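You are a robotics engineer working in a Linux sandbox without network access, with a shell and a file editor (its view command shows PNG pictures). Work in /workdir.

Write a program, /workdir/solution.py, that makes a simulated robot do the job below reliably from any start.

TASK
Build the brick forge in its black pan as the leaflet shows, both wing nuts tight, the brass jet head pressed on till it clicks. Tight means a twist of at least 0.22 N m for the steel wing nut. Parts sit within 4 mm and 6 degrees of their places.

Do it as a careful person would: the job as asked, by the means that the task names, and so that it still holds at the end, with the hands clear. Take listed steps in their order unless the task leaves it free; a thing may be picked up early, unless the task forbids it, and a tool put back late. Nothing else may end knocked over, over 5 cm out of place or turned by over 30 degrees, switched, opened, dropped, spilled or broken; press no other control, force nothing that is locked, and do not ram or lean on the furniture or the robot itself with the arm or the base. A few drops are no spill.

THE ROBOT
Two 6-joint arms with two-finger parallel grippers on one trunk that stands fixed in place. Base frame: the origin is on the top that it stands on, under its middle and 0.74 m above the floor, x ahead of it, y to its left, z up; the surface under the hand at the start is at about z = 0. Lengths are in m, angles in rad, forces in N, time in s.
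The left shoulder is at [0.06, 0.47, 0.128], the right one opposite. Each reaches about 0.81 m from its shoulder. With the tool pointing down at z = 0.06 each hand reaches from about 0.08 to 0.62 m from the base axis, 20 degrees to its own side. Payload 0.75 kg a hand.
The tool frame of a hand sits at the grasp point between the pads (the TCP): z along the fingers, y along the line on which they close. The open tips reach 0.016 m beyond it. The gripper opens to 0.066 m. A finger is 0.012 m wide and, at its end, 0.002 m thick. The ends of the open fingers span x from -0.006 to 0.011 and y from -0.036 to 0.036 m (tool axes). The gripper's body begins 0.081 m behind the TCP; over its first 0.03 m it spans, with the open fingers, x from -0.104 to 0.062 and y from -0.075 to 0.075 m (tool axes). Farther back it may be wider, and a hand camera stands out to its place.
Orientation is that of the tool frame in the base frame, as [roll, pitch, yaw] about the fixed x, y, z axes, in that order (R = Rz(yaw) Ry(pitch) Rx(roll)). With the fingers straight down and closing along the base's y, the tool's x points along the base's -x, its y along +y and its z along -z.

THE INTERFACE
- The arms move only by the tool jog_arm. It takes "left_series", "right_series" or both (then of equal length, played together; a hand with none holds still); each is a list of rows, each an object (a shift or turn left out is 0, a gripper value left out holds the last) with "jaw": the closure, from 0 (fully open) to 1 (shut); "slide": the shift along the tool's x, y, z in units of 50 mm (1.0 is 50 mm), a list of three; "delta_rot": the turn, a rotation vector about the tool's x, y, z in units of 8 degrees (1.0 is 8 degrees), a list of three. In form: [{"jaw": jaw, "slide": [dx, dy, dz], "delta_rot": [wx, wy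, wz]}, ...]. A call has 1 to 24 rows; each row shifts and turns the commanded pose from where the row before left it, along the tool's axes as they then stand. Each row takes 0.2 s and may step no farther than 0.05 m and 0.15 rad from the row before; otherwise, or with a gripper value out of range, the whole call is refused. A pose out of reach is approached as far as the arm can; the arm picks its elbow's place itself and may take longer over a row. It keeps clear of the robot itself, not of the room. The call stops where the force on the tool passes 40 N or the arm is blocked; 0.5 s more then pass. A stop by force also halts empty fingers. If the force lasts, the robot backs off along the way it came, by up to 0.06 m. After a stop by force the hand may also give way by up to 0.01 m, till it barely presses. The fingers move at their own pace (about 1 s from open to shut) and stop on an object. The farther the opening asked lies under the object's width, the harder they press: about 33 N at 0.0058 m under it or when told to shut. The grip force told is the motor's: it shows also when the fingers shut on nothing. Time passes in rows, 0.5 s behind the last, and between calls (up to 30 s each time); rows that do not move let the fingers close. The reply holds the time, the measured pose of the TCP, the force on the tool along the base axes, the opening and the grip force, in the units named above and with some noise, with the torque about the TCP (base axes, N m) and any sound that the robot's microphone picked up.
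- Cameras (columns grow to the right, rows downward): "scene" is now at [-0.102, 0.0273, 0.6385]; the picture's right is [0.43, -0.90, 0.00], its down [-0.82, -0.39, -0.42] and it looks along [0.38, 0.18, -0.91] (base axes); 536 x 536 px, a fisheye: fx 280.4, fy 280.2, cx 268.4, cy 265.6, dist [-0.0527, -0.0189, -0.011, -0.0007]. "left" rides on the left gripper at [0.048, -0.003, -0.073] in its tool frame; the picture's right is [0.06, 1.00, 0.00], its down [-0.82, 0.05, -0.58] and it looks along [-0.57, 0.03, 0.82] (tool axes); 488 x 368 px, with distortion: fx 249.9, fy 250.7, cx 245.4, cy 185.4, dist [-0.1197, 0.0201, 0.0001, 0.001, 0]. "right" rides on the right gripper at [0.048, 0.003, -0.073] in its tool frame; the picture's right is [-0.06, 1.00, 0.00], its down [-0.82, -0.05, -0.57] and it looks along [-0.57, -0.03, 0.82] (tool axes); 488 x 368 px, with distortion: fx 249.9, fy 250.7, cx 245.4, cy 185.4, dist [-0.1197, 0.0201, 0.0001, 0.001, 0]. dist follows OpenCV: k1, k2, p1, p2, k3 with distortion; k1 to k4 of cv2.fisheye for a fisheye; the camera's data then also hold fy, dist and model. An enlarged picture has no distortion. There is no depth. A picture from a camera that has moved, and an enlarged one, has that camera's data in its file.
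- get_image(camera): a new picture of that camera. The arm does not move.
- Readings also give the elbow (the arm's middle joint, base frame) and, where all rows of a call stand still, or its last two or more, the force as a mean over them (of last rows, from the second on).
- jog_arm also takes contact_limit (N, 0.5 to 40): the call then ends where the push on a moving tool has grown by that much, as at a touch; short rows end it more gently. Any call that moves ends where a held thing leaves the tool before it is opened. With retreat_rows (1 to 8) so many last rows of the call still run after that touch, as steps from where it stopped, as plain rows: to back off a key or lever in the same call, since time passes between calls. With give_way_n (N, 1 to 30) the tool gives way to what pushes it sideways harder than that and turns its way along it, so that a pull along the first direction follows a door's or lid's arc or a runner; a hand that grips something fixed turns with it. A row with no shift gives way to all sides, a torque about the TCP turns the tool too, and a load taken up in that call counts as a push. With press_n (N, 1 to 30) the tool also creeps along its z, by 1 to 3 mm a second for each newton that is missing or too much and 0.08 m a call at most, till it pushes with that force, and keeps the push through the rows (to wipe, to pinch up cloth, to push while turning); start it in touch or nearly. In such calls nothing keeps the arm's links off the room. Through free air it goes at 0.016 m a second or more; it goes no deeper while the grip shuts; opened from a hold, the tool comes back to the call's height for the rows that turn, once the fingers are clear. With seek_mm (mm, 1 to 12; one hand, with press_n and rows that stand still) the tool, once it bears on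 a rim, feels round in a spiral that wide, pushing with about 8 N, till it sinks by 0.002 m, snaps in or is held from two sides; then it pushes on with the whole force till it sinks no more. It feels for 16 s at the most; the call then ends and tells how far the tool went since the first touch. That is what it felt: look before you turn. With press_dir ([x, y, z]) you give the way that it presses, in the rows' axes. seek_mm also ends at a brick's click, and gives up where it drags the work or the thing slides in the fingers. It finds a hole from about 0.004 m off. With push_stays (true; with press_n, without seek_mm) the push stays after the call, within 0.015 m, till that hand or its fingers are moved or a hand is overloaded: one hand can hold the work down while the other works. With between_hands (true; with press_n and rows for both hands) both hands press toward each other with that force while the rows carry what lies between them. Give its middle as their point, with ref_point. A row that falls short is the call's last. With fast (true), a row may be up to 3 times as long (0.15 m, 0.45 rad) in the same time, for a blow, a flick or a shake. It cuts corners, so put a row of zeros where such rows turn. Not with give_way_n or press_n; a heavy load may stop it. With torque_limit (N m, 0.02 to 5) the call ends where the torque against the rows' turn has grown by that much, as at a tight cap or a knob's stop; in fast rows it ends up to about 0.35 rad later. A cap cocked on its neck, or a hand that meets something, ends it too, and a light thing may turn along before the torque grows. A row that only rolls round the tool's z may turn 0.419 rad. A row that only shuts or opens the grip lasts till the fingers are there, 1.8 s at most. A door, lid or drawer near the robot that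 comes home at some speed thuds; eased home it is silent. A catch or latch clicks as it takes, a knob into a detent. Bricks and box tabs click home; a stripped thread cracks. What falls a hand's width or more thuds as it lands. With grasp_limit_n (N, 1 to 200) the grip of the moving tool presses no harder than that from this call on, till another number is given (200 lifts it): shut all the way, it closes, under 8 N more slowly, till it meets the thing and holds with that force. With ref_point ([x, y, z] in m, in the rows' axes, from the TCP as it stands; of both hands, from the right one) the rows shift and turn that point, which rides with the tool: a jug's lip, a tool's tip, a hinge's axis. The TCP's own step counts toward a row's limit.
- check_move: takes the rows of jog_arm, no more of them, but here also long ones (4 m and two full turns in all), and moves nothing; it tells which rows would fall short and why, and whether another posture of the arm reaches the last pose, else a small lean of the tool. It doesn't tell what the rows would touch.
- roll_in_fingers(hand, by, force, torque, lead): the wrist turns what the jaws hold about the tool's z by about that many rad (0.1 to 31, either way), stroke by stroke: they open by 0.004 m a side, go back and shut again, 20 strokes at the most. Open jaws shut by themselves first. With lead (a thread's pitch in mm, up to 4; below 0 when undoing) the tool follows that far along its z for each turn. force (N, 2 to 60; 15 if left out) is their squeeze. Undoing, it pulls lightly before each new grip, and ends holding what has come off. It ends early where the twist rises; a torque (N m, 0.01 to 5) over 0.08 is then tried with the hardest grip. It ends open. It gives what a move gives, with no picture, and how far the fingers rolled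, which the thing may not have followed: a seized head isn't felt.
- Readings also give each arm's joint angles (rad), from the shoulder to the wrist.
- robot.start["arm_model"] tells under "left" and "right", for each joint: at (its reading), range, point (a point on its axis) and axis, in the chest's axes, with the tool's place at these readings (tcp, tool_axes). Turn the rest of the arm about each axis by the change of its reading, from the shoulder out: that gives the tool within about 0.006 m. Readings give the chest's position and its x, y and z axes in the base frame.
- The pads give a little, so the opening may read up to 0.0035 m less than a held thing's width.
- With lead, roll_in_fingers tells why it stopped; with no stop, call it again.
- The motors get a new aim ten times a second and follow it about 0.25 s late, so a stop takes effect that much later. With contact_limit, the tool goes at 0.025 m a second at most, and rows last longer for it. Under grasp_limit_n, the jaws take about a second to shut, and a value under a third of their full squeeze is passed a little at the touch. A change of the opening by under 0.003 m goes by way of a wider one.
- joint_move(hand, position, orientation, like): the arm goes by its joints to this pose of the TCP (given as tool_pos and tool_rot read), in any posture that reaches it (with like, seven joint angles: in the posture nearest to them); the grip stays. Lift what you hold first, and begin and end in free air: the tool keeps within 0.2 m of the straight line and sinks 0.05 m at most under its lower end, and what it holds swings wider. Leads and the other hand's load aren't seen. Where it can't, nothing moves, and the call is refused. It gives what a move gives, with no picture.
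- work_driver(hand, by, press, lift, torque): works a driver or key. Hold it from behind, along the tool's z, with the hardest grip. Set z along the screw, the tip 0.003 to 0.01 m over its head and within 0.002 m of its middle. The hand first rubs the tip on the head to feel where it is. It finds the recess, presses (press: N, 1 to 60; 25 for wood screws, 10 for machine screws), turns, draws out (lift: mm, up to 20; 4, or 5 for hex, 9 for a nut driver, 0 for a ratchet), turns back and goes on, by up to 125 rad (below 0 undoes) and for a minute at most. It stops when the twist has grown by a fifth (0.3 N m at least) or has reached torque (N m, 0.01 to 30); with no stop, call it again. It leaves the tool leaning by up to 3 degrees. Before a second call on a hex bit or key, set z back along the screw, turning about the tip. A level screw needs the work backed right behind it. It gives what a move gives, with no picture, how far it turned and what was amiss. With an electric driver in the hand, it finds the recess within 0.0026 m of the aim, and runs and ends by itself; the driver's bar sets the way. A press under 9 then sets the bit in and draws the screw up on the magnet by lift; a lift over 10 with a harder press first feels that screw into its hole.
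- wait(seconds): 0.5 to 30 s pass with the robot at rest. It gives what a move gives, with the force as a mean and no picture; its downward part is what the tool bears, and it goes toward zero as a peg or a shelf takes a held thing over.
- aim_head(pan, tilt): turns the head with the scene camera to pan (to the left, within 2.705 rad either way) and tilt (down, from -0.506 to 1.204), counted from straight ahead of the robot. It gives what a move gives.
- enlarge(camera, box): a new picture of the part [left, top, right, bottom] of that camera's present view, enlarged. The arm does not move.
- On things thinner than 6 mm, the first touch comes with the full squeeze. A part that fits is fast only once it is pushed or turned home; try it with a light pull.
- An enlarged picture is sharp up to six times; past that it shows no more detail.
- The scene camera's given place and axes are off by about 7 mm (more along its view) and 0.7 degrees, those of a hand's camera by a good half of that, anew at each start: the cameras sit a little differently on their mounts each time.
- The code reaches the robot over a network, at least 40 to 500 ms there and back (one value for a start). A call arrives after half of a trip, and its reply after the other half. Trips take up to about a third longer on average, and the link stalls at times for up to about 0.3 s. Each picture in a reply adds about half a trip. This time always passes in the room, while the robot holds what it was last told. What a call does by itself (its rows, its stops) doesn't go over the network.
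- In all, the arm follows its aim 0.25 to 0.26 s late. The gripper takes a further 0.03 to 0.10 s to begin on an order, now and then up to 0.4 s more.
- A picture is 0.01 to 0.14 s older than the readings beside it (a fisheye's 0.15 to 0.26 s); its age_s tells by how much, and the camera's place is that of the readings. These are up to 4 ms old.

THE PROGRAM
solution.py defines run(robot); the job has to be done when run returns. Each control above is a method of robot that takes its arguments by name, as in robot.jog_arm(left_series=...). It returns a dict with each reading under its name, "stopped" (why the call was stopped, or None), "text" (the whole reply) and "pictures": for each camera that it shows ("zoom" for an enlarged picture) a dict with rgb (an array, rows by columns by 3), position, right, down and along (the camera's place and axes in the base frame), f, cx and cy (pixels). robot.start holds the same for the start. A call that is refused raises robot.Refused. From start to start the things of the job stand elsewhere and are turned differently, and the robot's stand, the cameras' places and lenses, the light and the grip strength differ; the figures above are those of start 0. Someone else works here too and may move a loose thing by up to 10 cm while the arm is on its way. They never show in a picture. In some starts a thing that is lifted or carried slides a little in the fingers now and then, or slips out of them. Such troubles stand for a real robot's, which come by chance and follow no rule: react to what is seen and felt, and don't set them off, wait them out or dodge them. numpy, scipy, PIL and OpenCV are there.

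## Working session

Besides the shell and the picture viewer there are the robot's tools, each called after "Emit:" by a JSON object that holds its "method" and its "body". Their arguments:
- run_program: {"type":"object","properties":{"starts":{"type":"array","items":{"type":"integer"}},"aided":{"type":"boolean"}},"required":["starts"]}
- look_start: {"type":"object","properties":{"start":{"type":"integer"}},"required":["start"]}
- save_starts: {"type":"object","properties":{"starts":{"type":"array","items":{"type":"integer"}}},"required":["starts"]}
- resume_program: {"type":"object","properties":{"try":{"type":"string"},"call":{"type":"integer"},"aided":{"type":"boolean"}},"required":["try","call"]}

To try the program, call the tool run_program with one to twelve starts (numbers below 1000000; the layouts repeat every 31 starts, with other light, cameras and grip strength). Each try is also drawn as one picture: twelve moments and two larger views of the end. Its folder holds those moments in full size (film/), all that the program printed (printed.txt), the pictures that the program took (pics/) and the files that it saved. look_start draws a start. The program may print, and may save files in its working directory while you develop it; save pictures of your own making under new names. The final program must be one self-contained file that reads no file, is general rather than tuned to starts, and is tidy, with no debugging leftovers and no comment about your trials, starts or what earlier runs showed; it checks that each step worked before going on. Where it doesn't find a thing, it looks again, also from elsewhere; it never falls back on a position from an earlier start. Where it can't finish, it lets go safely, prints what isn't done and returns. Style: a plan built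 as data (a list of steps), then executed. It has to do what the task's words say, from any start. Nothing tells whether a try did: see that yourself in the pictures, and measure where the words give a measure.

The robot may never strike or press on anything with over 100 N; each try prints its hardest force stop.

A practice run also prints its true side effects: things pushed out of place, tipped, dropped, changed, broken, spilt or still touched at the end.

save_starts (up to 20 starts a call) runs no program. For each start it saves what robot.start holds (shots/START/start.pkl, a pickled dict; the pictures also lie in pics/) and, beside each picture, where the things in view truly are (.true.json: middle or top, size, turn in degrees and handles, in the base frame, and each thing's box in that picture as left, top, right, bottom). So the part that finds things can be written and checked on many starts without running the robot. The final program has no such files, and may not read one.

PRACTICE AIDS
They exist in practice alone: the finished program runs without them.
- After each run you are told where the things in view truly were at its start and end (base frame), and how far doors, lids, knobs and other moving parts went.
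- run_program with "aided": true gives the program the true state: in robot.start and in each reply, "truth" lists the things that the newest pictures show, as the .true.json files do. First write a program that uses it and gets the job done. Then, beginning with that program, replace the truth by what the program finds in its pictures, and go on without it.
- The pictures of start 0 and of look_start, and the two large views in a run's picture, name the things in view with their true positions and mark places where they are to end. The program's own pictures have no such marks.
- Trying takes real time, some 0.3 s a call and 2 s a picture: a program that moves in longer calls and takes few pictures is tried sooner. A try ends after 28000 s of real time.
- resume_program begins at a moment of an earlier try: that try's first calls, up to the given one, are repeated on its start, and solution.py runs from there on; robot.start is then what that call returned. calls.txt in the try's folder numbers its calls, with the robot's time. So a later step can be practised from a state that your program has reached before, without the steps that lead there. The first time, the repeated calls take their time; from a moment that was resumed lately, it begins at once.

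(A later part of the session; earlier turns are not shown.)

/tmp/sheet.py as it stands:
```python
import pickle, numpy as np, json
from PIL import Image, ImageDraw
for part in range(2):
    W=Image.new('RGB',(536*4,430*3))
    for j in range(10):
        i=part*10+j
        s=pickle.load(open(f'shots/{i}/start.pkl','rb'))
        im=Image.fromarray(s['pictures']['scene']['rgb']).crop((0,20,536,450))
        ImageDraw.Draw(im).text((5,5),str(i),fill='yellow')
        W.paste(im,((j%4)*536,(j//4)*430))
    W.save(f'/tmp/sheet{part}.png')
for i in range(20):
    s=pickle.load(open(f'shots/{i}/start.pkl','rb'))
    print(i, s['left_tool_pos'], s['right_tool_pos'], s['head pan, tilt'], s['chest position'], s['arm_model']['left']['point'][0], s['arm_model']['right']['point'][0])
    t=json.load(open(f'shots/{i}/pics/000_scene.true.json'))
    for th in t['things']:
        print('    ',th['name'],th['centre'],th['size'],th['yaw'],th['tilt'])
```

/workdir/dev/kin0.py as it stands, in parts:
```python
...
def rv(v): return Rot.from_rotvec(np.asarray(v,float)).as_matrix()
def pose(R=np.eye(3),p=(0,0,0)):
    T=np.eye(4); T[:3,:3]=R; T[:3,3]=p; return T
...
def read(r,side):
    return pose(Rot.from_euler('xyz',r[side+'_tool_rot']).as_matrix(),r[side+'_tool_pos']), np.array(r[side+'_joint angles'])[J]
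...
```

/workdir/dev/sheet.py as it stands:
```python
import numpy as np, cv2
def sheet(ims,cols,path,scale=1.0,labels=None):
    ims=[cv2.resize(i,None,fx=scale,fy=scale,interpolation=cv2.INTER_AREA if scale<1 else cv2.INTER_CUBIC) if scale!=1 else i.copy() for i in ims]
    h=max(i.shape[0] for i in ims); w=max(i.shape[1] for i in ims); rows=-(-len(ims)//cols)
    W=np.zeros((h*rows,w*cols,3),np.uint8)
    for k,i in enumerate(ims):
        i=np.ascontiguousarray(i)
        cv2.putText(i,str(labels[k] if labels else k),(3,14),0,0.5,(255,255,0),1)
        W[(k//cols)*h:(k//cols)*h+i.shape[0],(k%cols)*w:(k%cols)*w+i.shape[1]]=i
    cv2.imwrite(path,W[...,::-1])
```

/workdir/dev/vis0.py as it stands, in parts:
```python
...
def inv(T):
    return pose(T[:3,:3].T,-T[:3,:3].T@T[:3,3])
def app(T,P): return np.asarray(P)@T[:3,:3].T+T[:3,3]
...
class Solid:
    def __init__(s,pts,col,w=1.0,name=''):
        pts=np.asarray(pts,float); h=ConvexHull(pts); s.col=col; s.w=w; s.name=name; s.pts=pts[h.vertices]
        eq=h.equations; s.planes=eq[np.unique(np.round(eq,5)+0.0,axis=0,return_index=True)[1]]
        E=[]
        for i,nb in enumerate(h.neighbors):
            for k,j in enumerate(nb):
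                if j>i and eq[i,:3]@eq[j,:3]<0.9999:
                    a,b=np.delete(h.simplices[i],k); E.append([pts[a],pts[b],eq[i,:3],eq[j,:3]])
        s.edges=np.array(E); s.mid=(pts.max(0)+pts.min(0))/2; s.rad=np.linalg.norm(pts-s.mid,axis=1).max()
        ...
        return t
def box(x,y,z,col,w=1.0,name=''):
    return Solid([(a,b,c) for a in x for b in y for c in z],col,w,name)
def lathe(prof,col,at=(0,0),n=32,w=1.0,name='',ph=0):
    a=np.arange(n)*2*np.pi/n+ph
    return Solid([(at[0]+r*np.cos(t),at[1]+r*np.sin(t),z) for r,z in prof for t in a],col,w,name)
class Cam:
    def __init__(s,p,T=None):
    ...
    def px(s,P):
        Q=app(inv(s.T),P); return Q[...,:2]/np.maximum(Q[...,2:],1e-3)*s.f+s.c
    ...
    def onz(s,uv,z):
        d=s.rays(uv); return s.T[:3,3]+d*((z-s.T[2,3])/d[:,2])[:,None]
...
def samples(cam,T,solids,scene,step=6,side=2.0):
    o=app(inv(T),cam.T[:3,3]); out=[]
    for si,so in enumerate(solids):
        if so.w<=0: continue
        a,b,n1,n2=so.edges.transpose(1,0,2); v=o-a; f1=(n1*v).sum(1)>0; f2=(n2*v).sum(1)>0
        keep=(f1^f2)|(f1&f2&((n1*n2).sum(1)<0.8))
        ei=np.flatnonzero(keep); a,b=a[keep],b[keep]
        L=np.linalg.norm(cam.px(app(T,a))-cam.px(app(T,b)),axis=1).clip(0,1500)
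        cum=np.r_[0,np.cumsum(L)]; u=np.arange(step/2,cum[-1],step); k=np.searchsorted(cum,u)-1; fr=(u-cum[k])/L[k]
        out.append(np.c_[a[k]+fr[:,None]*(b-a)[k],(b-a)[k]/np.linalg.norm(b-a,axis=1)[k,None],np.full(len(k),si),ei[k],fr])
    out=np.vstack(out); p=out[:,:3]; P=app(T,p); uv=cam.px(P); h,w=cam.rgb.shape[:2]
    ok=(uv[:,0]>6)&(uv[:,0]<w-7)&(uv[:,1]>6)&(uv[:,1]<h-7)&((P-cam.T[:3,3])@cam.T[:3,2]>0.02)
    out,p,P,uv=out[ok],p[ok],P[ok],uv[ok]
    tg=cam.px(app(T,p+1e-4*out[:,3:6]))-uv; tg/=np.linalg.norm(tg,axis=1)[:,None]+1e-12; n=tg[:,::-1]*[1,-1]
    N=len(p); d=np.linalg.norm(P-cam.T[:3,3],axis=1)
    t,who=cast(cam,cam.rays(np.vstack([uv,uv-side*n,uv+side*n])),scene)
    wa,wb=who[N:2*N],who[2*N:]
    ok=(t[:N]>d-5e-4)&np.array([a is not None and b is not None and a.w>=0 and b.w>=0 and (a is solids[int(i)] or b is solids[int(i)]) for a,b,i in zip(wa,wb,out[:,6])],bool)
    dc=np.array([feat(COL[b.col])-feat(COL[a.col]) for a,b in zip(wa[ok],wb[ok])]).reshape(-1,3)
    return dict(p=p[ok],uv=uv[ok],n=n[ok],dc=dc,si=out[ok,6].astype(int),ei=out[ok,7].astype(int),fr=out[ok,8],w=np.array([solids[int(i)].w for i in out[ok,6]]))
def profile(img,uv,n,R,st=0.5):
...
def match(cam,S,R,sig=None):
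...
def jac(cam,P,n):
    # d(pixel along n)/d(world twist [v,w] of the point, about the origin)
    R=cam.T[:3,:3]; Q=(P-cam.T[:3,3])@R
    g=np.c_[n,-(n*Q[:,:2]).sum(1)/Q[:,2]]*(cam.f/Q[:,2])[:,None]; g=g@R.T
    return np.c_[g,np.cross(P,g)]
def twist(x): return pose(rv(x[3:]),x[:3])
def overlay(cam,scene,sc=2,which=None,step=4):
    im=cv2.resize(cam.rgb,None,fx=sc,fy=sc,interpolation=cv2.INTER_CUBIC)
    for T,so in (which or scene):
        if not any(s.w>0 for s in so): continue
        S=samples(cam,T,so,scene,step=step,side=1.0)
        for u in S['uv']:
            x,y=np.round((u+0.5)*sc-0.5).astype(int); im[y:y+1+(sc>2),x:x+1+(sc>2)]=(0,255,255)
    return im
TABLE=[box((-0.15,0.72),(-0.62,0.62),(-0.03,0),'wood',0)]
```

View /tmp/a.png

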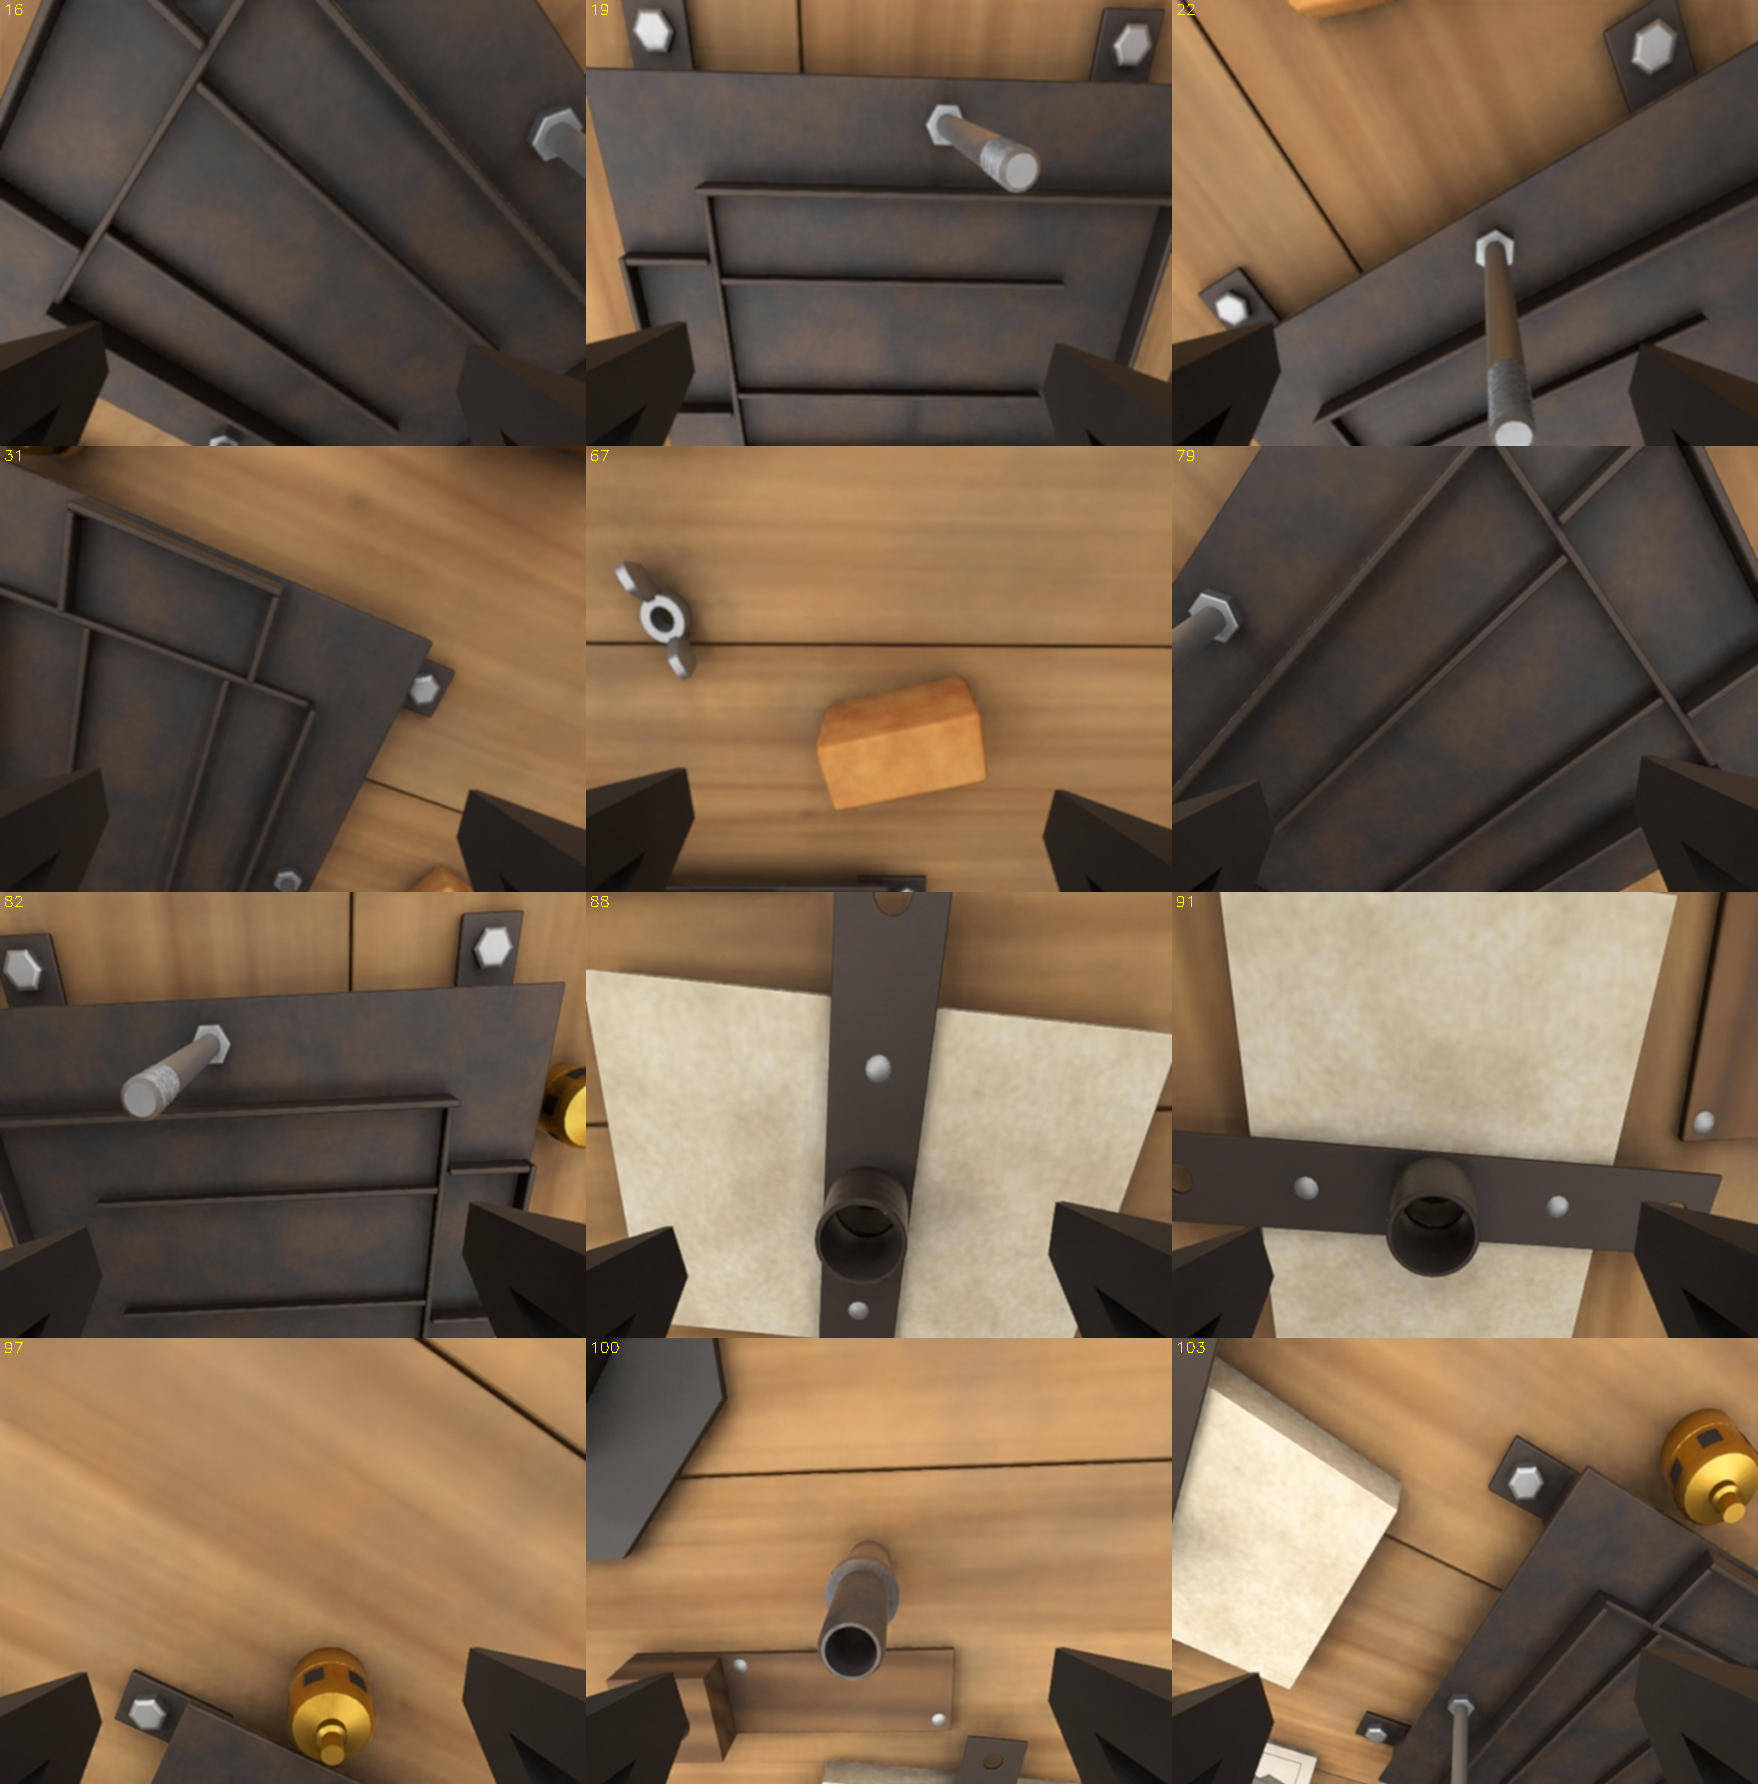

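```bash
cd /workdir; python3 - <<'EOF'
import re
s=open('dev/vis0.py').read()
s=s.replace("def __init__(s,pts,col,w=1.0,name=''):\n        pts=np.asarray(pts,float);","def __init__(s,pts,col,w=1.0,name='',rnd=0):\n        s.rnd=rnd; s.raw=pts=np.asarray(pts,float); s.vi=[];")
s=s.replace("E.append([pts[a],pts[b],eq[i,:3],eq[j,:3]])","E.append([pts[a],pts[b],eq[i,:3],eq[j,:3]]); s.vi.append((a,b))")
s=s.replace("def box(x,y,z,col,w=1.0,name=''):\n    return Solid([(a,b,c) for a in x for b in y for c in z],col,w,name)","def box(x,y,z,col,w=1.0,name='',rnd=0):\n    return Solid([(a,b,c) for a in x for b in y for c in z],col,w,name,rnd)")
s=s.replace("""        out.append(np.c_[a[k]+fr[:,None]*(b-a)[k],(b-a)[k]/np.linalg.norm(b-a,axis=1)[k,None],np.full(len(k),si),ei[k],fr])""",
"""        n1,n2,v,sil=n1[keep],n2[keep],v[keep],(f1^f2)[keep]
        m=np.cross(b-a,v); m/=np.linalg.norm(m,axis=1)[:,None]; m*=np.sign(((n1+n2)*m).sum(1))[:,None]
        sh=np.where(sil[:,None],m,(n1+n2)*0.7071)-(n1+n2)
        out.append(np.c_[a[k]+fr[:,None]*(b-a)[k],(b-a)[k]/np.linalg.norm(b-a,axis=1)[k,None],np.full(len(k),si),ei[k],fr,sh[k],np.full(len(k),so.rnd)])""")
s=s.replace("return dict(p=p[ok],uv=uv[ok],","p=p+out[:,9:12]*out[:,12:13]; uv=cam.px(app(T,p))\n    return dict(sh=out[ok,9:12],p=p[ok],uv=uv[ok],")
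s+='''
def gradients(cam,sig):
    F=cv2.GaussianBlur(cam.F,(0,0),sig); k=2.5*np.hypot(sig,1.0)/8
    return np.concatenate([cv2.Sobel(F,-1,1,0)*k,cv2.Sobel(F,-1,0,1)*k],-1)
def coarse(cam,P,n,dc,C,rng=np.random.default_rng(0)):
    """search world twist x~N(0,C) of points P that puts them on edges"""
    uv=cam.px(P); L=np.linalg.cholesky(C+1e-14*np.eye(6))
    Ju=jac(cam,P,np.tile([1.,0],(len(P),1)))@L; Jv=jac(cam,P,np.tile([0,1.],(len(P),1)))@L
    spread=np.sqrt(np.percentile((Ju**2+Jv**2).sum(1),80))
    m=np.linalg.norm(dc,axis=1); u=(dc/np.maximum(m,1e-6)[:,None]).astype(np.float32); mu=np.zeros(6); A=np.eye(6); h,w=cam.rgb.shape[:2]
    sig=np.clip(spread/4,1.5,8)
    for it in range(9):
        G=gradients(cam,sig)
        z=mu+rng.standard_normal((1200 if it<2 else 400,6))@A.T; z[0]=mu
        x=(uv[:,0]+z@Ju.T).astype(np.float32); y=(uv[:,1]+z@Jv.T).astype(np.float32)
        gx=cv2.remap(np.ascontiguousarray(G[...,:3]),x,y,cv2.INTER_LINEAR); gy=cv2.remap(np.ascontiguousarray(G[...,3:]),x,y,cv2.INTER_LINEAR)
        g=gx*n[None,:,0,None].astype(np.float32)+gy*n[None,:,1,None].astype(np.float32)
        e=np.where(m>0,(g*u).sum(-1)/np.maximum(m,0.3),0)
        sc=np.clip(e,-0.2,1.0).mean(1)-0.004*(z**2).sum(1)
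        el=z[np.argsort(-sc)[:24]]; mu=el[:8].mean(0); A=np.linalg.cholesky((el-mu).T@(el-mu)/len(el)*1.2+0.1*A@A.T+1e-6*np.eye(6))
        sig=max(1.5,sig*0.75)
    return L@mu,sc.max()
def adj(T):
    R=T[:3,:3]; p=T[:3,3]; K=np.array([[0,-p[2],p[1]],[p[2],0,-p[0]],[-p[1],p[0],0]])
    return np.block([[R,K@R],[np.zeros((3,3)),R]])
'''
open('dev/vis0.py','w').write(s)
EOF
python3 - <<'EOF'
import sys; sys.path.insert(0,'/workdir/dev')
from vis0 import *
from sheet import *
import pickle
log=pickle.load(open('/workdir/runs/005_start0/log.pkl','rb'))
T=pickle.load(open('/tmp/sceneT.pkl','rb'))
c=Cam(log[3]['r']['pictures']['zoom'],T)
def p(name,uv,z): print(name,np.round(c.onz(uv,z)[:,:2]*1e3,1).tolist())
p('tabs',[(62,313),(62,343),(467,312),(467,343),(82,87),(82,112),(447,86),(447,112)],0.003)
p('bolts',[(79,323),(450,322),(96,94),(432,94)],0.008)
p('rodbase',[(127,156),(401,156)],0.025)
for z in (0.13,0.14,0.15,0.16): p('rodtop %f'%z,[(105,21),(422,20)],z)
p('rim',[(166,35),(362,35),(156,276),(373,276)],0.032)
p('door',[(201,279),(329,279),(200,324),(329,324)],0.03)
p('rib',[(221,87),(218,272),(306,87),(310,272)],0.024)
c=Cam(log[9]['r']['pictures']['zoom'],T)
p('slab',[(99,149),(265,165),(271,261),(94,246)],0.025)
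p('strap',[(166,127),(194,129),(200,281),(169,279),(180,138),(185,270),(181,167),(184,235)],0.028)
p('collar',[(193,182)],0.061)
p('holder',[(200,286),(206,326),(322,273),(378,273),(388,303),(331,303)],0.006);p('holder',[(322,273),(378,273),(388,303),(331,303)],0.04)
# fingers: stereo between both fingers by symmetry
c=Cam(log[12]['r']['pictures']['left']); Tt,q=__import__('kin0').read(log[11]['r'],'left'); print(np.round(inv(Tt)@c.T,4))
EOF
```

```text
tabs [[286.7, 128.4], [264.7, 126.9], [286.6, -131.5], [263.8, -129.7], [472.8, 127.4], [450.3, 126.0], [473.4, -132.3], [449.8, -130.6]]
bolts [[276.3, 116.2], [276.3, -119.1], [462.1, 116.2], [461.7, -120.2]]
rodbase [[394.5, 89.6], [394.1, -92.7]]
rodtop 0.130000 [[411.2, 92.6], [411.8, -95.1]]
rodtop 0.140000 [[401.5, 90.8], [402.1, -93.2]]
rodtop 0.150000 [[391.7, 89.1], [392.3, -91.4]]
rodtop 0.160000 [[382.0, 87.4], [382.6, -89.5]]
rim [[493.8, 66.3], [493.7, -70.3], [296.0, 66.2], [295.6, -69.0]]
door [[295.0, 38.3], [294.7, -41.7], [262.5, 38.3], [262.3, -40.7]]
rib [[454.2, 27.8], [303.9, 28.0], [454.1, -30.7], [303.8, -30.2]]
slab [[429.2, -181.0], [405.9, -367.1], [279.3, -347.1], [298.4, -162.2]]
strap [[459.0, -261.5], [455.9, -293.6], [253.7, -266.8], [256.1, -235.0], [442.6, -275.3], [266.8, -253.3], [400.8, -269.9], [310.1, -259.1]]
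collar [[354.7, -265.3]]
holder [[260.0, -275.2], [212.7, -273.5], [275.5, -409.5], [275.3, -470.0], [238.8, -470.3], [239.1, -410.1]]
holder [[255.8, -387.9], [255.6, -445.3], [221.0, -445.6], [221.2, -388.5]]
[[ 6.080e-02 -8.173e-01 -5.730e-01  4.670e-02]
 [ 9.982e-01  4.930e-02  3.560e-02 -2.500e-03]
 [-9.000e-04 -5.741e-01  8.188e-01 -7.320e-02]
 [ 0.000e+00  0.000e+00  0.000e+00  1.000e+00]]
```

```bash
cd /workdir; cat > dev/ba0.py <<'EOF'
import sys; sys.path.insert(0,'/workdir/dev')
from vis0 import *
from kin0 import *
from sheet import *
import pickle
P0=dict(px0=-.1375,px1=.098,py=.105,pz=.02,pt=.003,rody=.09,rodz=.148,rodr=.004,tabx0=-.118,tabx1=.067,tabw=.012,taby=.129,tabz=.003,bolty=.1175,
  hexr=.0075,hexz=.005,rimy=.0675,rimx1=.099,rimx0=-.0985,rimz=.032,frz=.028,rimt=.0015,riby=.029,ribx1=.06,ribz=.026,doory=.0395,doorx=-.132,doorz=.03,
  rnd=.0015,rndo=.0015,sx=.0915,sy=.063,sz=.025,stx=.016,sty=.103,stz=.028,colr=.0145,colz=.061,stx0=0.,rnds=.0005)
def shapes(p):
    g=type('g',(),p); t=g.rimt; z=g.pz
    pan=[box((g.px0,g.px1),(-g.py,g.py),(z-g.pt,z),'black',1,'plate')]
    for s in (-1,1):
        pan+=[lathe([(g.rodr,z),(g.rodr,g.rodz)],'steel',(0,s*g.rody),16,1,'rod'),lathe([(g.hexr,z),(g.hexr,z+g.hexz)],'steel',(0,s*g.rody),6,0.5,'hex',np.pi/2),
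          box((g.rimx0-t,g.rimx1+t),(s*g.rimy-t,s*g.rimy+t),(z,g.rimz),'black',.3,'rim'),box((g.rimx0,g.ribx1),(s*g.riby-t,s*g.riby+t),(z,g.ribz),'black',.3,'rib'),
          box((g.doorx,g.rimx0),(s*g.doory-t,s*g.doory+t),(z,g.doorz),'black',.3,'dside')]
        for x in (g.tabx0,g.tabx1):
            pan+=[box((x-g.tabw,x+g.tabw),(s*.08,s*g.taby),(0,g.tabz),'black',1,'tab'),lathe([(g.hexr,g.tabz),(g.hexr,g.tabz+g.hexz)],'steel',(x,s*g.bolty),6,0.5,'bolt',0)]
    pan+=[box((g.rimx1-t,g.rimx1+t),(-g.rimy,g.rimy),(z,g.rimz),'black',.3,'back'),box((g.rimx0-t,g.rimx0+t),(-g.rimy,g.rimy),(z,g.frz),'black',.3,'front'),box((g.doorx-t,g.doorx+t),(-g.doory,g.doory),(z,g.doorz),'black',.3,'dfront')]
    def br(x,y,zz,c): return [box((-x/2,x/2),(-y/2,y/2),(0,zz),c,1,'brick',g.rnd if c=='white' else g.rndo)]
    roof=[box((-g.sy,g.sy),(-g.sx,g.sx),(0,g.sz),'white',1,'slab',g.rnds),box((-g.sty,g.sty),(g.stx0-g.stx,g.stx0+g.stx),(g.sz,g.stz),'iron',1,'strap'),lathe([(g.colr,g.stz),(g.colr,g.colz)],'iron',(0,g.stx0),32,1,'collar')]
    return [pan,br(.052,.15,.025,'orange'),br(.126,.032,.085,'white'),br(.032,.15,.085,'white'),br(.032,.15,.085,'white'),br(.07,.032,.055,'orange'),roof]
def planar(x,y,yaw): return pose(rv([0,0,np.radians(yaw)]),[x,y,0])
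def cut(S,k): return {a:b[k] for a,b in S.items()}
def sam(c,T,so,sc,step):
    S=samples(c,T,so,sc,step=step)
    if c.valid is not None:
        u=np.round(S['uv']).astype(int); S=cut(S,c.valid[u[:,1],u[:,0]])
    return S
if __name__=='__main__':
    log=pickle.load(open('/workdir/runs/005_start0/log.pkl','rb')); truth=log[0]['r']['truth']
    Ts=[planar(.3945,-.0015,0)]+[planar(*t['centre'][:2],t['yaw']) for t in truth[:6]]
    sh=shapes(P0); sc=list(zip(Ts,sh))+[(np.eye(4),TABLE)]
    out={}; ims=[]
    for side in ('left','right'):
        idx=[i for i,l in enumerate(log) if l['tag']=='pic' and side in l['r']['pictures']]
        cams=[Cam(log[i]['r']['pictures'][side]) for i in idx]
        m=np.max([c.rgb.max(-1) for c in cams],0)<95; m=cv2.morphologyEx(m.astype(np.uint8),cv2.MORPH_CLOSE,np.ones((25,25))); valid=cv2.dilate(m,np.ones((15,15)))==0
        for i,c in zip(idx,cams):
            c.valid=valid; Tt,q=read(log[i-1]['r'],side)
            for sp,sr in ((.006,.045),(.003,.01)):
                SS=[(T,sam(c,T,so,sc,12)) for T,so in sc[:-1]]
                P=np.vstack([app(T,S['p']) for T,S in SS]); n=np.vstack([S['n'] for T,S in SS]); dc=np.vstack([S['dc'] for T,S in SS]); k=np.linalg.norm(dc,axis=1)>0
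                A=adj(pose(p=c.T[:3,3])); C=A@np.diag([sp**2]*3+[sr**2]*3)@A.T
                x,s=coarse(c,P[k],n[k],dc[k],C); c.T=inv(twist(x))@c.T
            for R in (6,4,3):
                H=np.linalg.inv(C); b=np.zeros(6); rs=[]
                for T,so in sc[:-1]:
                    S=match(c,sam(c,T,so,sc,8),R)
                    Jm=-jac(c,app(T,S['p']),S['n']); w=S['w']*S['q']/(1+(S['off']/(R/3))**2)
                    H+=Jm.T@(w[:,None]*Jm); b+=Jm.T@(w*S['off']); rs+=list(S['off'][S['q']>.5])
                c.T=twist(np.linalg.solve(H,b))@c.T
            out[i]=(side,c.T,valid); D=inv(c.T0)@c.T
            print(i,side,round(s,2),len(rs),round(np.median(np.abs(rs)),2),np.round((c.T[:3,3]-c.T0[:3,3])*1e3,1),np.round(np.degrees(Rot.from_matrix(c.T[:3,:3]@c.T0[:3,:3].T).as_rotvec()),2))
            if i in (18,33,54,81): ims.append(overlay(c,sc,1,step=3))
    sheet(ims,2,'/tmp/a.png'); pickle.dump((out,Ts),open('/tmp/cams.pkl','wb'))
EOF
time python3 dev/ba0.py
```

```text
12 left 0.32 508 1.2 [-4.5 -5.2 -9.6] [ 0.83 -3.14 -2.32]
15 left 0.27 609 1.16 [ 5.5 -3.8 -4.1] [-0.15 -1.39 -2.39]
18 left 0.31 730 1.05 [12.2 -4.3 -5.3] [-0.19  0.44 -2.64]
21 left 0.23 529 0.89 [ 9.8 -5.1 -4.4] [ 0.03 -1.18 -2.9 ]
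24 left 0.35 529 1.39 [-6.  -2.3 -8.8] [ 0.29 -3.25 -2.78]
27 left 0.26 397 1.09 [ 7.6  7.4 -3.8] [-0.67 -1.95 -3.76]
30 left 0.32 654 1.04 [-1.4 -6.2 -7.5] [ 0.58 -2.3  -2.05]
33 left 0.34 630 1.05 [-0.9 -6.3 -5. ] [ 0.25 -1.76 -1.59]
36 left 0.32 649 1.29 [  1.1   0.3 -11.7] [-0.81 -2.66 -2.03]
39 left 0.35 706 0.88 [ 4.6 -3.1 -1. ] [ 0.04 -0.78 -2.43]
42 left 0.28 381 1.07 [ 2.3 -2.3 -6.5] [-0.03 -1.5  -2.85]
45 left 0.39 167 0.43 [-5.9 -5.1 -2.4] [ 1.35 -1.63 -2.82]
48 left 0.36 337 0.76 [-1.7 -9.4  0.7] [ 1.93 -1.19 -2.74]
51 left 0.49 321 0.65 [-2.4  2.5 -1.6] [ 0.51 -2.25 -2.64]
54 left 0.34 626 0.95 [ 2.7 -0.4  0.4] [ 0.5  -1.52 -2.44]
57 left 0.46 164 0.58 [-0.  -6.9 -1. ] [ 2.48 -1.06 -1.92]
60 left 0.33 292 0.64 [-3.7 -8.  -0. ] [ 1.88 -1.25 -2.43]
63 left 0.39 406 0.95 [-2.9  1.4 -2.7] [-0.71 -2.05 -2.96]
66 left 0.37 511 1.06 [-3.7 -2.1 -5.5] [-0.63 -2.22 -2.68]
69 left 0.4 503 1.08 [-7.2 -3.1 -2.8] [ 0.03 -1.9  -3.  ]
72 left 0.31 511 1.33 [-2.5 -6.3 -8.7] [ 0.95 -2.66 -2.17]
75 right 0.37 617 0.92 [13.   1.6 -7.2] [-1.86  1.09  0.28]
78 right 0.31 612 1.09 [ 8.7  1.6 -7. ] [-1.54  1.06  0.44]
81 right 0.28 756 1.38 [ 9.5 -1.5 -7.1] [-1.18  1.36  1.69]
84 right 0.41 516 0.91 [  7.9   2.2 -11.6] [-2.96 -0.15  0.79]
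87 right 0.52 286 0.53 [ 5.7  0.5 -3.4] [-0.96  1.2   1.52]
90 right 0.37 532 0.67 [-1.   2.9 -2.8] [-1.15  1.07  1.39]
93 right 0.55 265 0.43 [ 2.1 -4.7 -4.8] [-0.94  0.49  1.62]
96 right 0.37 693 0.98 [ 9.4 -2.1 -6.8] [-1.46  1.24  1.27]
99 right 0.56 179 0.52 [ 6.8  2.1 -3.7] [-1.77  0.61  1.36]
102 right 0.36 628 1.16 [  5.9   1.9 -11.9] [-2.13 -0.58  0.83]
real	1m17.382s
user	1m38.873s
sys	0m5.085s
```

View /tmp/a.png

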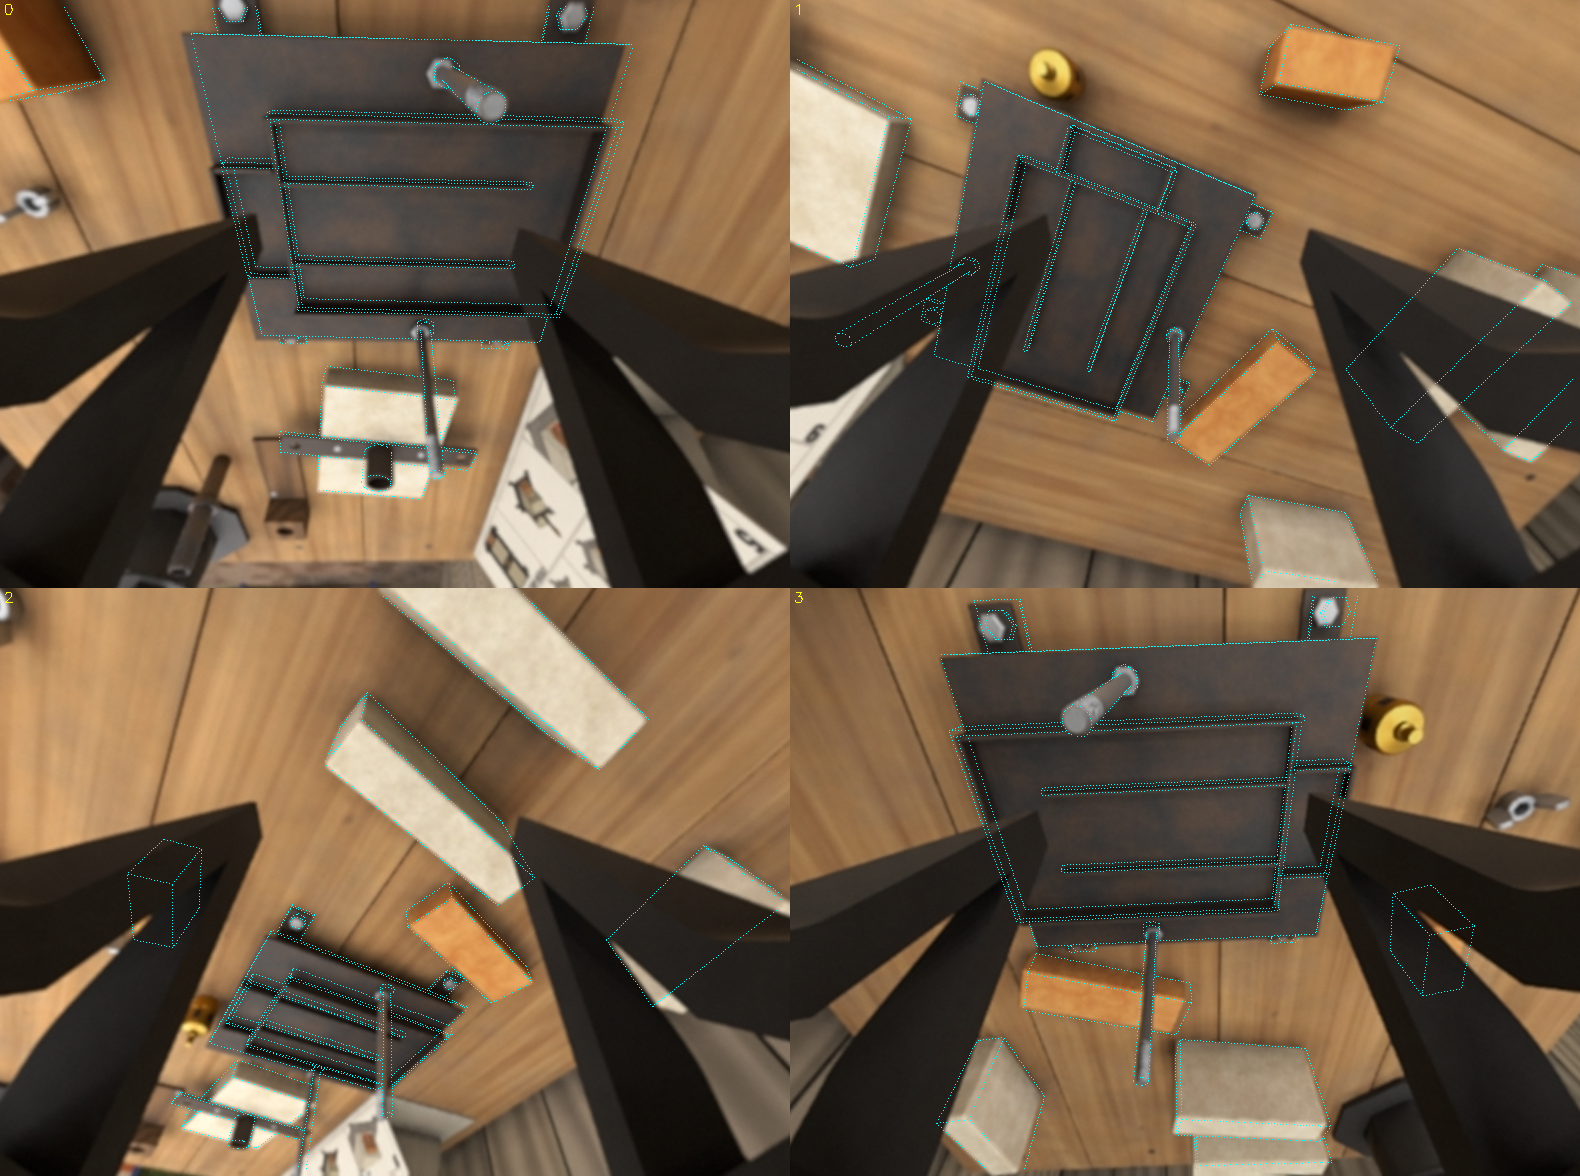

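```bash
cd /workdir; cat > dev/ba1.py <<'EOF'
from ba0 import *
import os
log=pickle.load(open('/workdir/runs/005_start0/log.pkl','rb')); truth=log[0]['r']['truth']
out,Ts=pickle.load(open('/tmp/cams.pkl','rb')); P=dict(P0); P['pz']=.022; P['rimz']=.034; P['frz']=.03; P['ribz']=.028; P['doorz']=.032
views=[]; fs=np.zeros(3); bias=np.zeros(3)
Tsc=pickle.load(open('/tmp/sceneT.pkl','rb'))
if os.path.exists('/tmp/ba1.pkl'): out,Ts,P,Tsc,fs,bias=pickle.load(open('/tmp/ba1.pkl','rb'))
views.append(('scene',0,[Cam(log[i]['r']['pictures']['zoom'],Tsc) for i in range(3,11)]))
for i,(side,T,valid) in out.items():
    c=Cam(log[i]['r']['pictures'][side],T); c.valid=valid; z=Cam(log[i+1]['r']['pictures']['zoom'],T)
    yy,xx=np.mgrid[:z.rgb.shape[0],:z.rgb.shape[1]]; z.valid=cv2.remap(valid.astype(np.uint8),((xx-z.c[0])/z.f*c.f+c.c[0]).astype('f4'),((yy-z.c[1])/z.f*c.f+c.c[1]).astype('f4'),0)>0
    views.append((i,1+(side=='right'),[c,z]))
for v in views:
    for c in v[2]: c.f0=c.f; c.f=c.f0*(1+fs[v[1]])
keys=list(P); nv=len(views); nb=len(Ts); n=6*nv+3*nb+len(keys)+6; ob=6*nv; ok_=ob+3*nb; of=ok_+len(keys)
fixed={'sx','sy','sz','sty','colz','rimt','pt'}
for R in eval(sys.argv[1]):
    sh=shapes(P); sc=list(zip(Ts,sh))+[(np.eye(4),TABLE)]
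    dsh={k:shapes({**P,k:P[k]+1e-4}) for k in keys}
    DV=[[np.stack([(dsh[k][b][s].raw-so.raw)/1e-4 for k in keys],-1) for s,so in enumerate(sh[b])] for b in range(nb)]
    DR=[[np.array([(dsh[k][b][s].rnd-so.rnd)/1e-4 for k in keys]) for s,so in enumerate(sh[b])] for b in range(nb)]
    H=np.zeros((n,n)); g=np.zeros(n); rs=[[],[],[]]
    for vi,(tag,ci,cs) in enumerate(views):
        for c in cs:
            for b,(T,so) in enumerate(sc[:-1]):
                S=match(c,sam(c,T,so,sc,8),R)
                if len(S['p'])==0: continue
                Pw=app(T,S['p']); Jm=jac(c,Pw,S['n']); Jf=np.zeros((len(Pw),n))
                Jf[:,6*vi:6*vi+6]=-Jm@adj(pose(p=c.T[:3,3])); Jf[:,ob+3*b:ob+3*b+3]=(Jm@adj(pose(p=T[:3,3])))[:,[0,1,5]]
                gb=Jm[:,:3]@T[:3,:3]
                for j in range(len(Pw)):
                    a_,b_=so[S['si'][j]].vi[S['ei'][j]]; D=DV[b][S['si'][j]]
                    Jf[j,ok_:of]=gb[j]@(D[a_]*(1-S['fr'][j])+D[b_]*S['fr'][j])+gb[j]@S['sh'][j]*DR[b][S['si'][j]]
                Jf[:,of+ci]=((S['uv']-c.c)*S['n']).sum(1)
                Jf[:,of+3+ci]=np.sign(S['dc'][:,0])*np.minimum(np.abs(S['dc'][:,0]),1)
                off=S['off']-Jf[:,of+3+ci]*bias[ci]
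                w=S['w']*S['q']/(1+(off/(R/4))**2)*np.where(np.abs(S['dc']).sum(1)>0,1,0.3)
                H+=Jf.T@(w[:,None]*Jf); g+=Jf.T@(w*off); rs[ci]+=list(off[(S['q']>.5)&(S['w']==1)&(np.abs(S['dc']).sum(1)>0)])
    pr=np.r_[np.full(6*nv,1/.02**2),np.full(3*nb,1/.01**2),[1/(1e-7 if k in fixed else .003)**2 for k in keys],np.full(3,1/.02**2),np.ones(3)]
    for b in range(1,nb):
        t=truth[b-1]; W=np.array([1/.0003**2]*2+[1/.005**2]); yaw=np.arctan2(Ts[b][1,0],Ts[b][0,0])
        e=np.r_[np.array(t['centre'][:2])-Ts[b][:2,3],(np.radians(t['yaw'])-yaw+np.pi)%(2*np.pi)-np.pi]; pr[ob+3*b:ob+3*b+3]=W; g[ob+3*b:ob+3*b+3]+=W*e
    x=np.linalg.solve(H+np.diag(pr),g)
    fs+=x[of:of+3]; bias+=x[of+3:]
    for vi,(tag,ci,cs) in enumerate(views):
        for c in cs: d=x[6*vi:6*vi+6]; c.T=pose(rv(d[3:])@c.T[:3,:3],c.T[:3,3]+d[:3]); c.f=c.f0*(1+fs[ci])
    for b in range(nb): d=x[ob+3*b:ob+3*b+3]; Ts[b]=pose(rv([0,0,d[2]])@Ts[b][:3,:3],Ts[b][:3,3]+[d[0],d[1],0])
    for j,k in enumerate(keys): P[k]+=x[ok_+j]
    print(R,[round(np.median(np.abs(r)),3) for r in rs],fs.round(4),bias.round(2),flush=True)
print({k:round(float(v)*1e3,2) for k,v in P.items()})
for T in Ts: print(T[:2,3].round(4),np.degrees(np.arctan2(T[1,0],T[0,0])).round(2))
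c=views[0][2][0]; print((inv(c.T0)@c.T)[:3,3],np.degrees(Rot.from_matrix((inv(c.T0)@c.T)[:3,:3]).as_rotvec()))
for tag,ci,cs in views[1:]: out[tag]=(out[tag][0],cs[0].T,out[tag][2])
pickle.dump((out,Ts,P,c.T,fs,bias),open('/tmp/ba1.pkl','wb'))
sc=list(zip(Ts,shapes(P)))+[(np.eye(4),TABLE)]
V={v[0]:v[2] for v in views}
sheet([overlay(V['scene'][1],sc,2,step=5),overlay(V[18][1],sc,2,step=5)],2,'/tmp/a.png')
EOF
cd dev; rm -f /tmp/ba1.pkl; time OMP_NUM_THREADS=1 python3 ba1.py "(8,6,6,5,4,4,3,3,3)"
```

```text
8 [np.float64(1.444), np.float64(1.015), np.float64(0.858)] [0.0152 0.002  0.0002] [0.07 0.21 0.05]
6 [np.float64(0.636), np.float64(0.665), np.float64(0.54)] [0.0215 0.0024 0.0005] [0.07 0.29 0.18]
6 [np.float64(0.399), np.float64(0.539), np.float64(0.46)] [0.022  0.003  0.0007] [0.05 0.17 0.16]
5 [np.float64(0.337), np.float64(0.455), np.float64(0.403)] [0.0202 0.0031 0.0004] [0.   0.07 0.08]
4 [np.float64(0.313), np.float64(0.428), np.float64(0.374)] [0.0182 0.0033 0.0006] [-0.05 -0.01  0.  ]
4 [np.float64(0.308), np.float64(0.414), np.float64(0.355)] [0.0172 0.0033 0.0002] [-0.08 -0.06 -0.04]
3 [np.float64(0.289), np.float64(0.405), np.float64(0.348)] [ 0.0163  0.0033 -0.    ] [-0.12 -0.11 -0.1 ]
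3 [np.float64(0.282), np.float64(0.392), np.float64(0.337)] [ 0.0159  0.0032 -0.0001] [-0.15 -0.15 -0.13]
3 [np.float64(0.277), np.float64(0.386), np.float64(0.33)] [ 0.0162  0.0032 -0.0002] [-0.16 -0.18 -0.16]
{'px0': -134.6, 'px1': 97.01, 'py': 103.91, 'pz': 27.7, 'pt': 3.0, 'rody': 89.13, 'rodz': 151.42, 'rodr': 3.84, 'tabx0': -111.35, 'tabx1': 73.75, 'tabw': 12.17, 'taby': 128.1, 'tabz': 2.6, 'bolty': 116.24, 'hexr': 6.89, 'hexz': 5.79, 'rimy': 65.88, 'rimx1': 94.55, 'rimx0': -93.99, 'rimz': 42.96, 'frz': 34.92, 'rimt': 1.5, 'riby': 29.21, 'ribx1': 58.28, 'ribz': 30.78, 'doory': 38.08, 'doorx': -129.9, 'doorz': 36.77, 'rnd': 3.58, 'rndo': 3.81, 'sx': 91.5, 'sy': 63.0, 'sz': 25.0, 'stx': 16.23, 'sty': 103.0, 'stz': 25.52, 'colr': 14.03, 'colz': 61.0, 'stx0': 0.12, 'rnds': 1.32}
[ 3.865e-01 -1.000e-04] 0.01
[0.4432 0.1782] 70.98
[0.5796 0.3152] -82.78
[0.3076 0.2991] -100.63
[0.2909 0.3931] -93.52
[0.165  0.1086] 103.24
[ 0.3547 -0.2603] 172.73
[ 0.00291545  0.00546853 -0.02143873] [-0.45012103  0.05937541  0.21582488]
real	1m32.308s
user	1m30.741s
sys	0m1.595s
```

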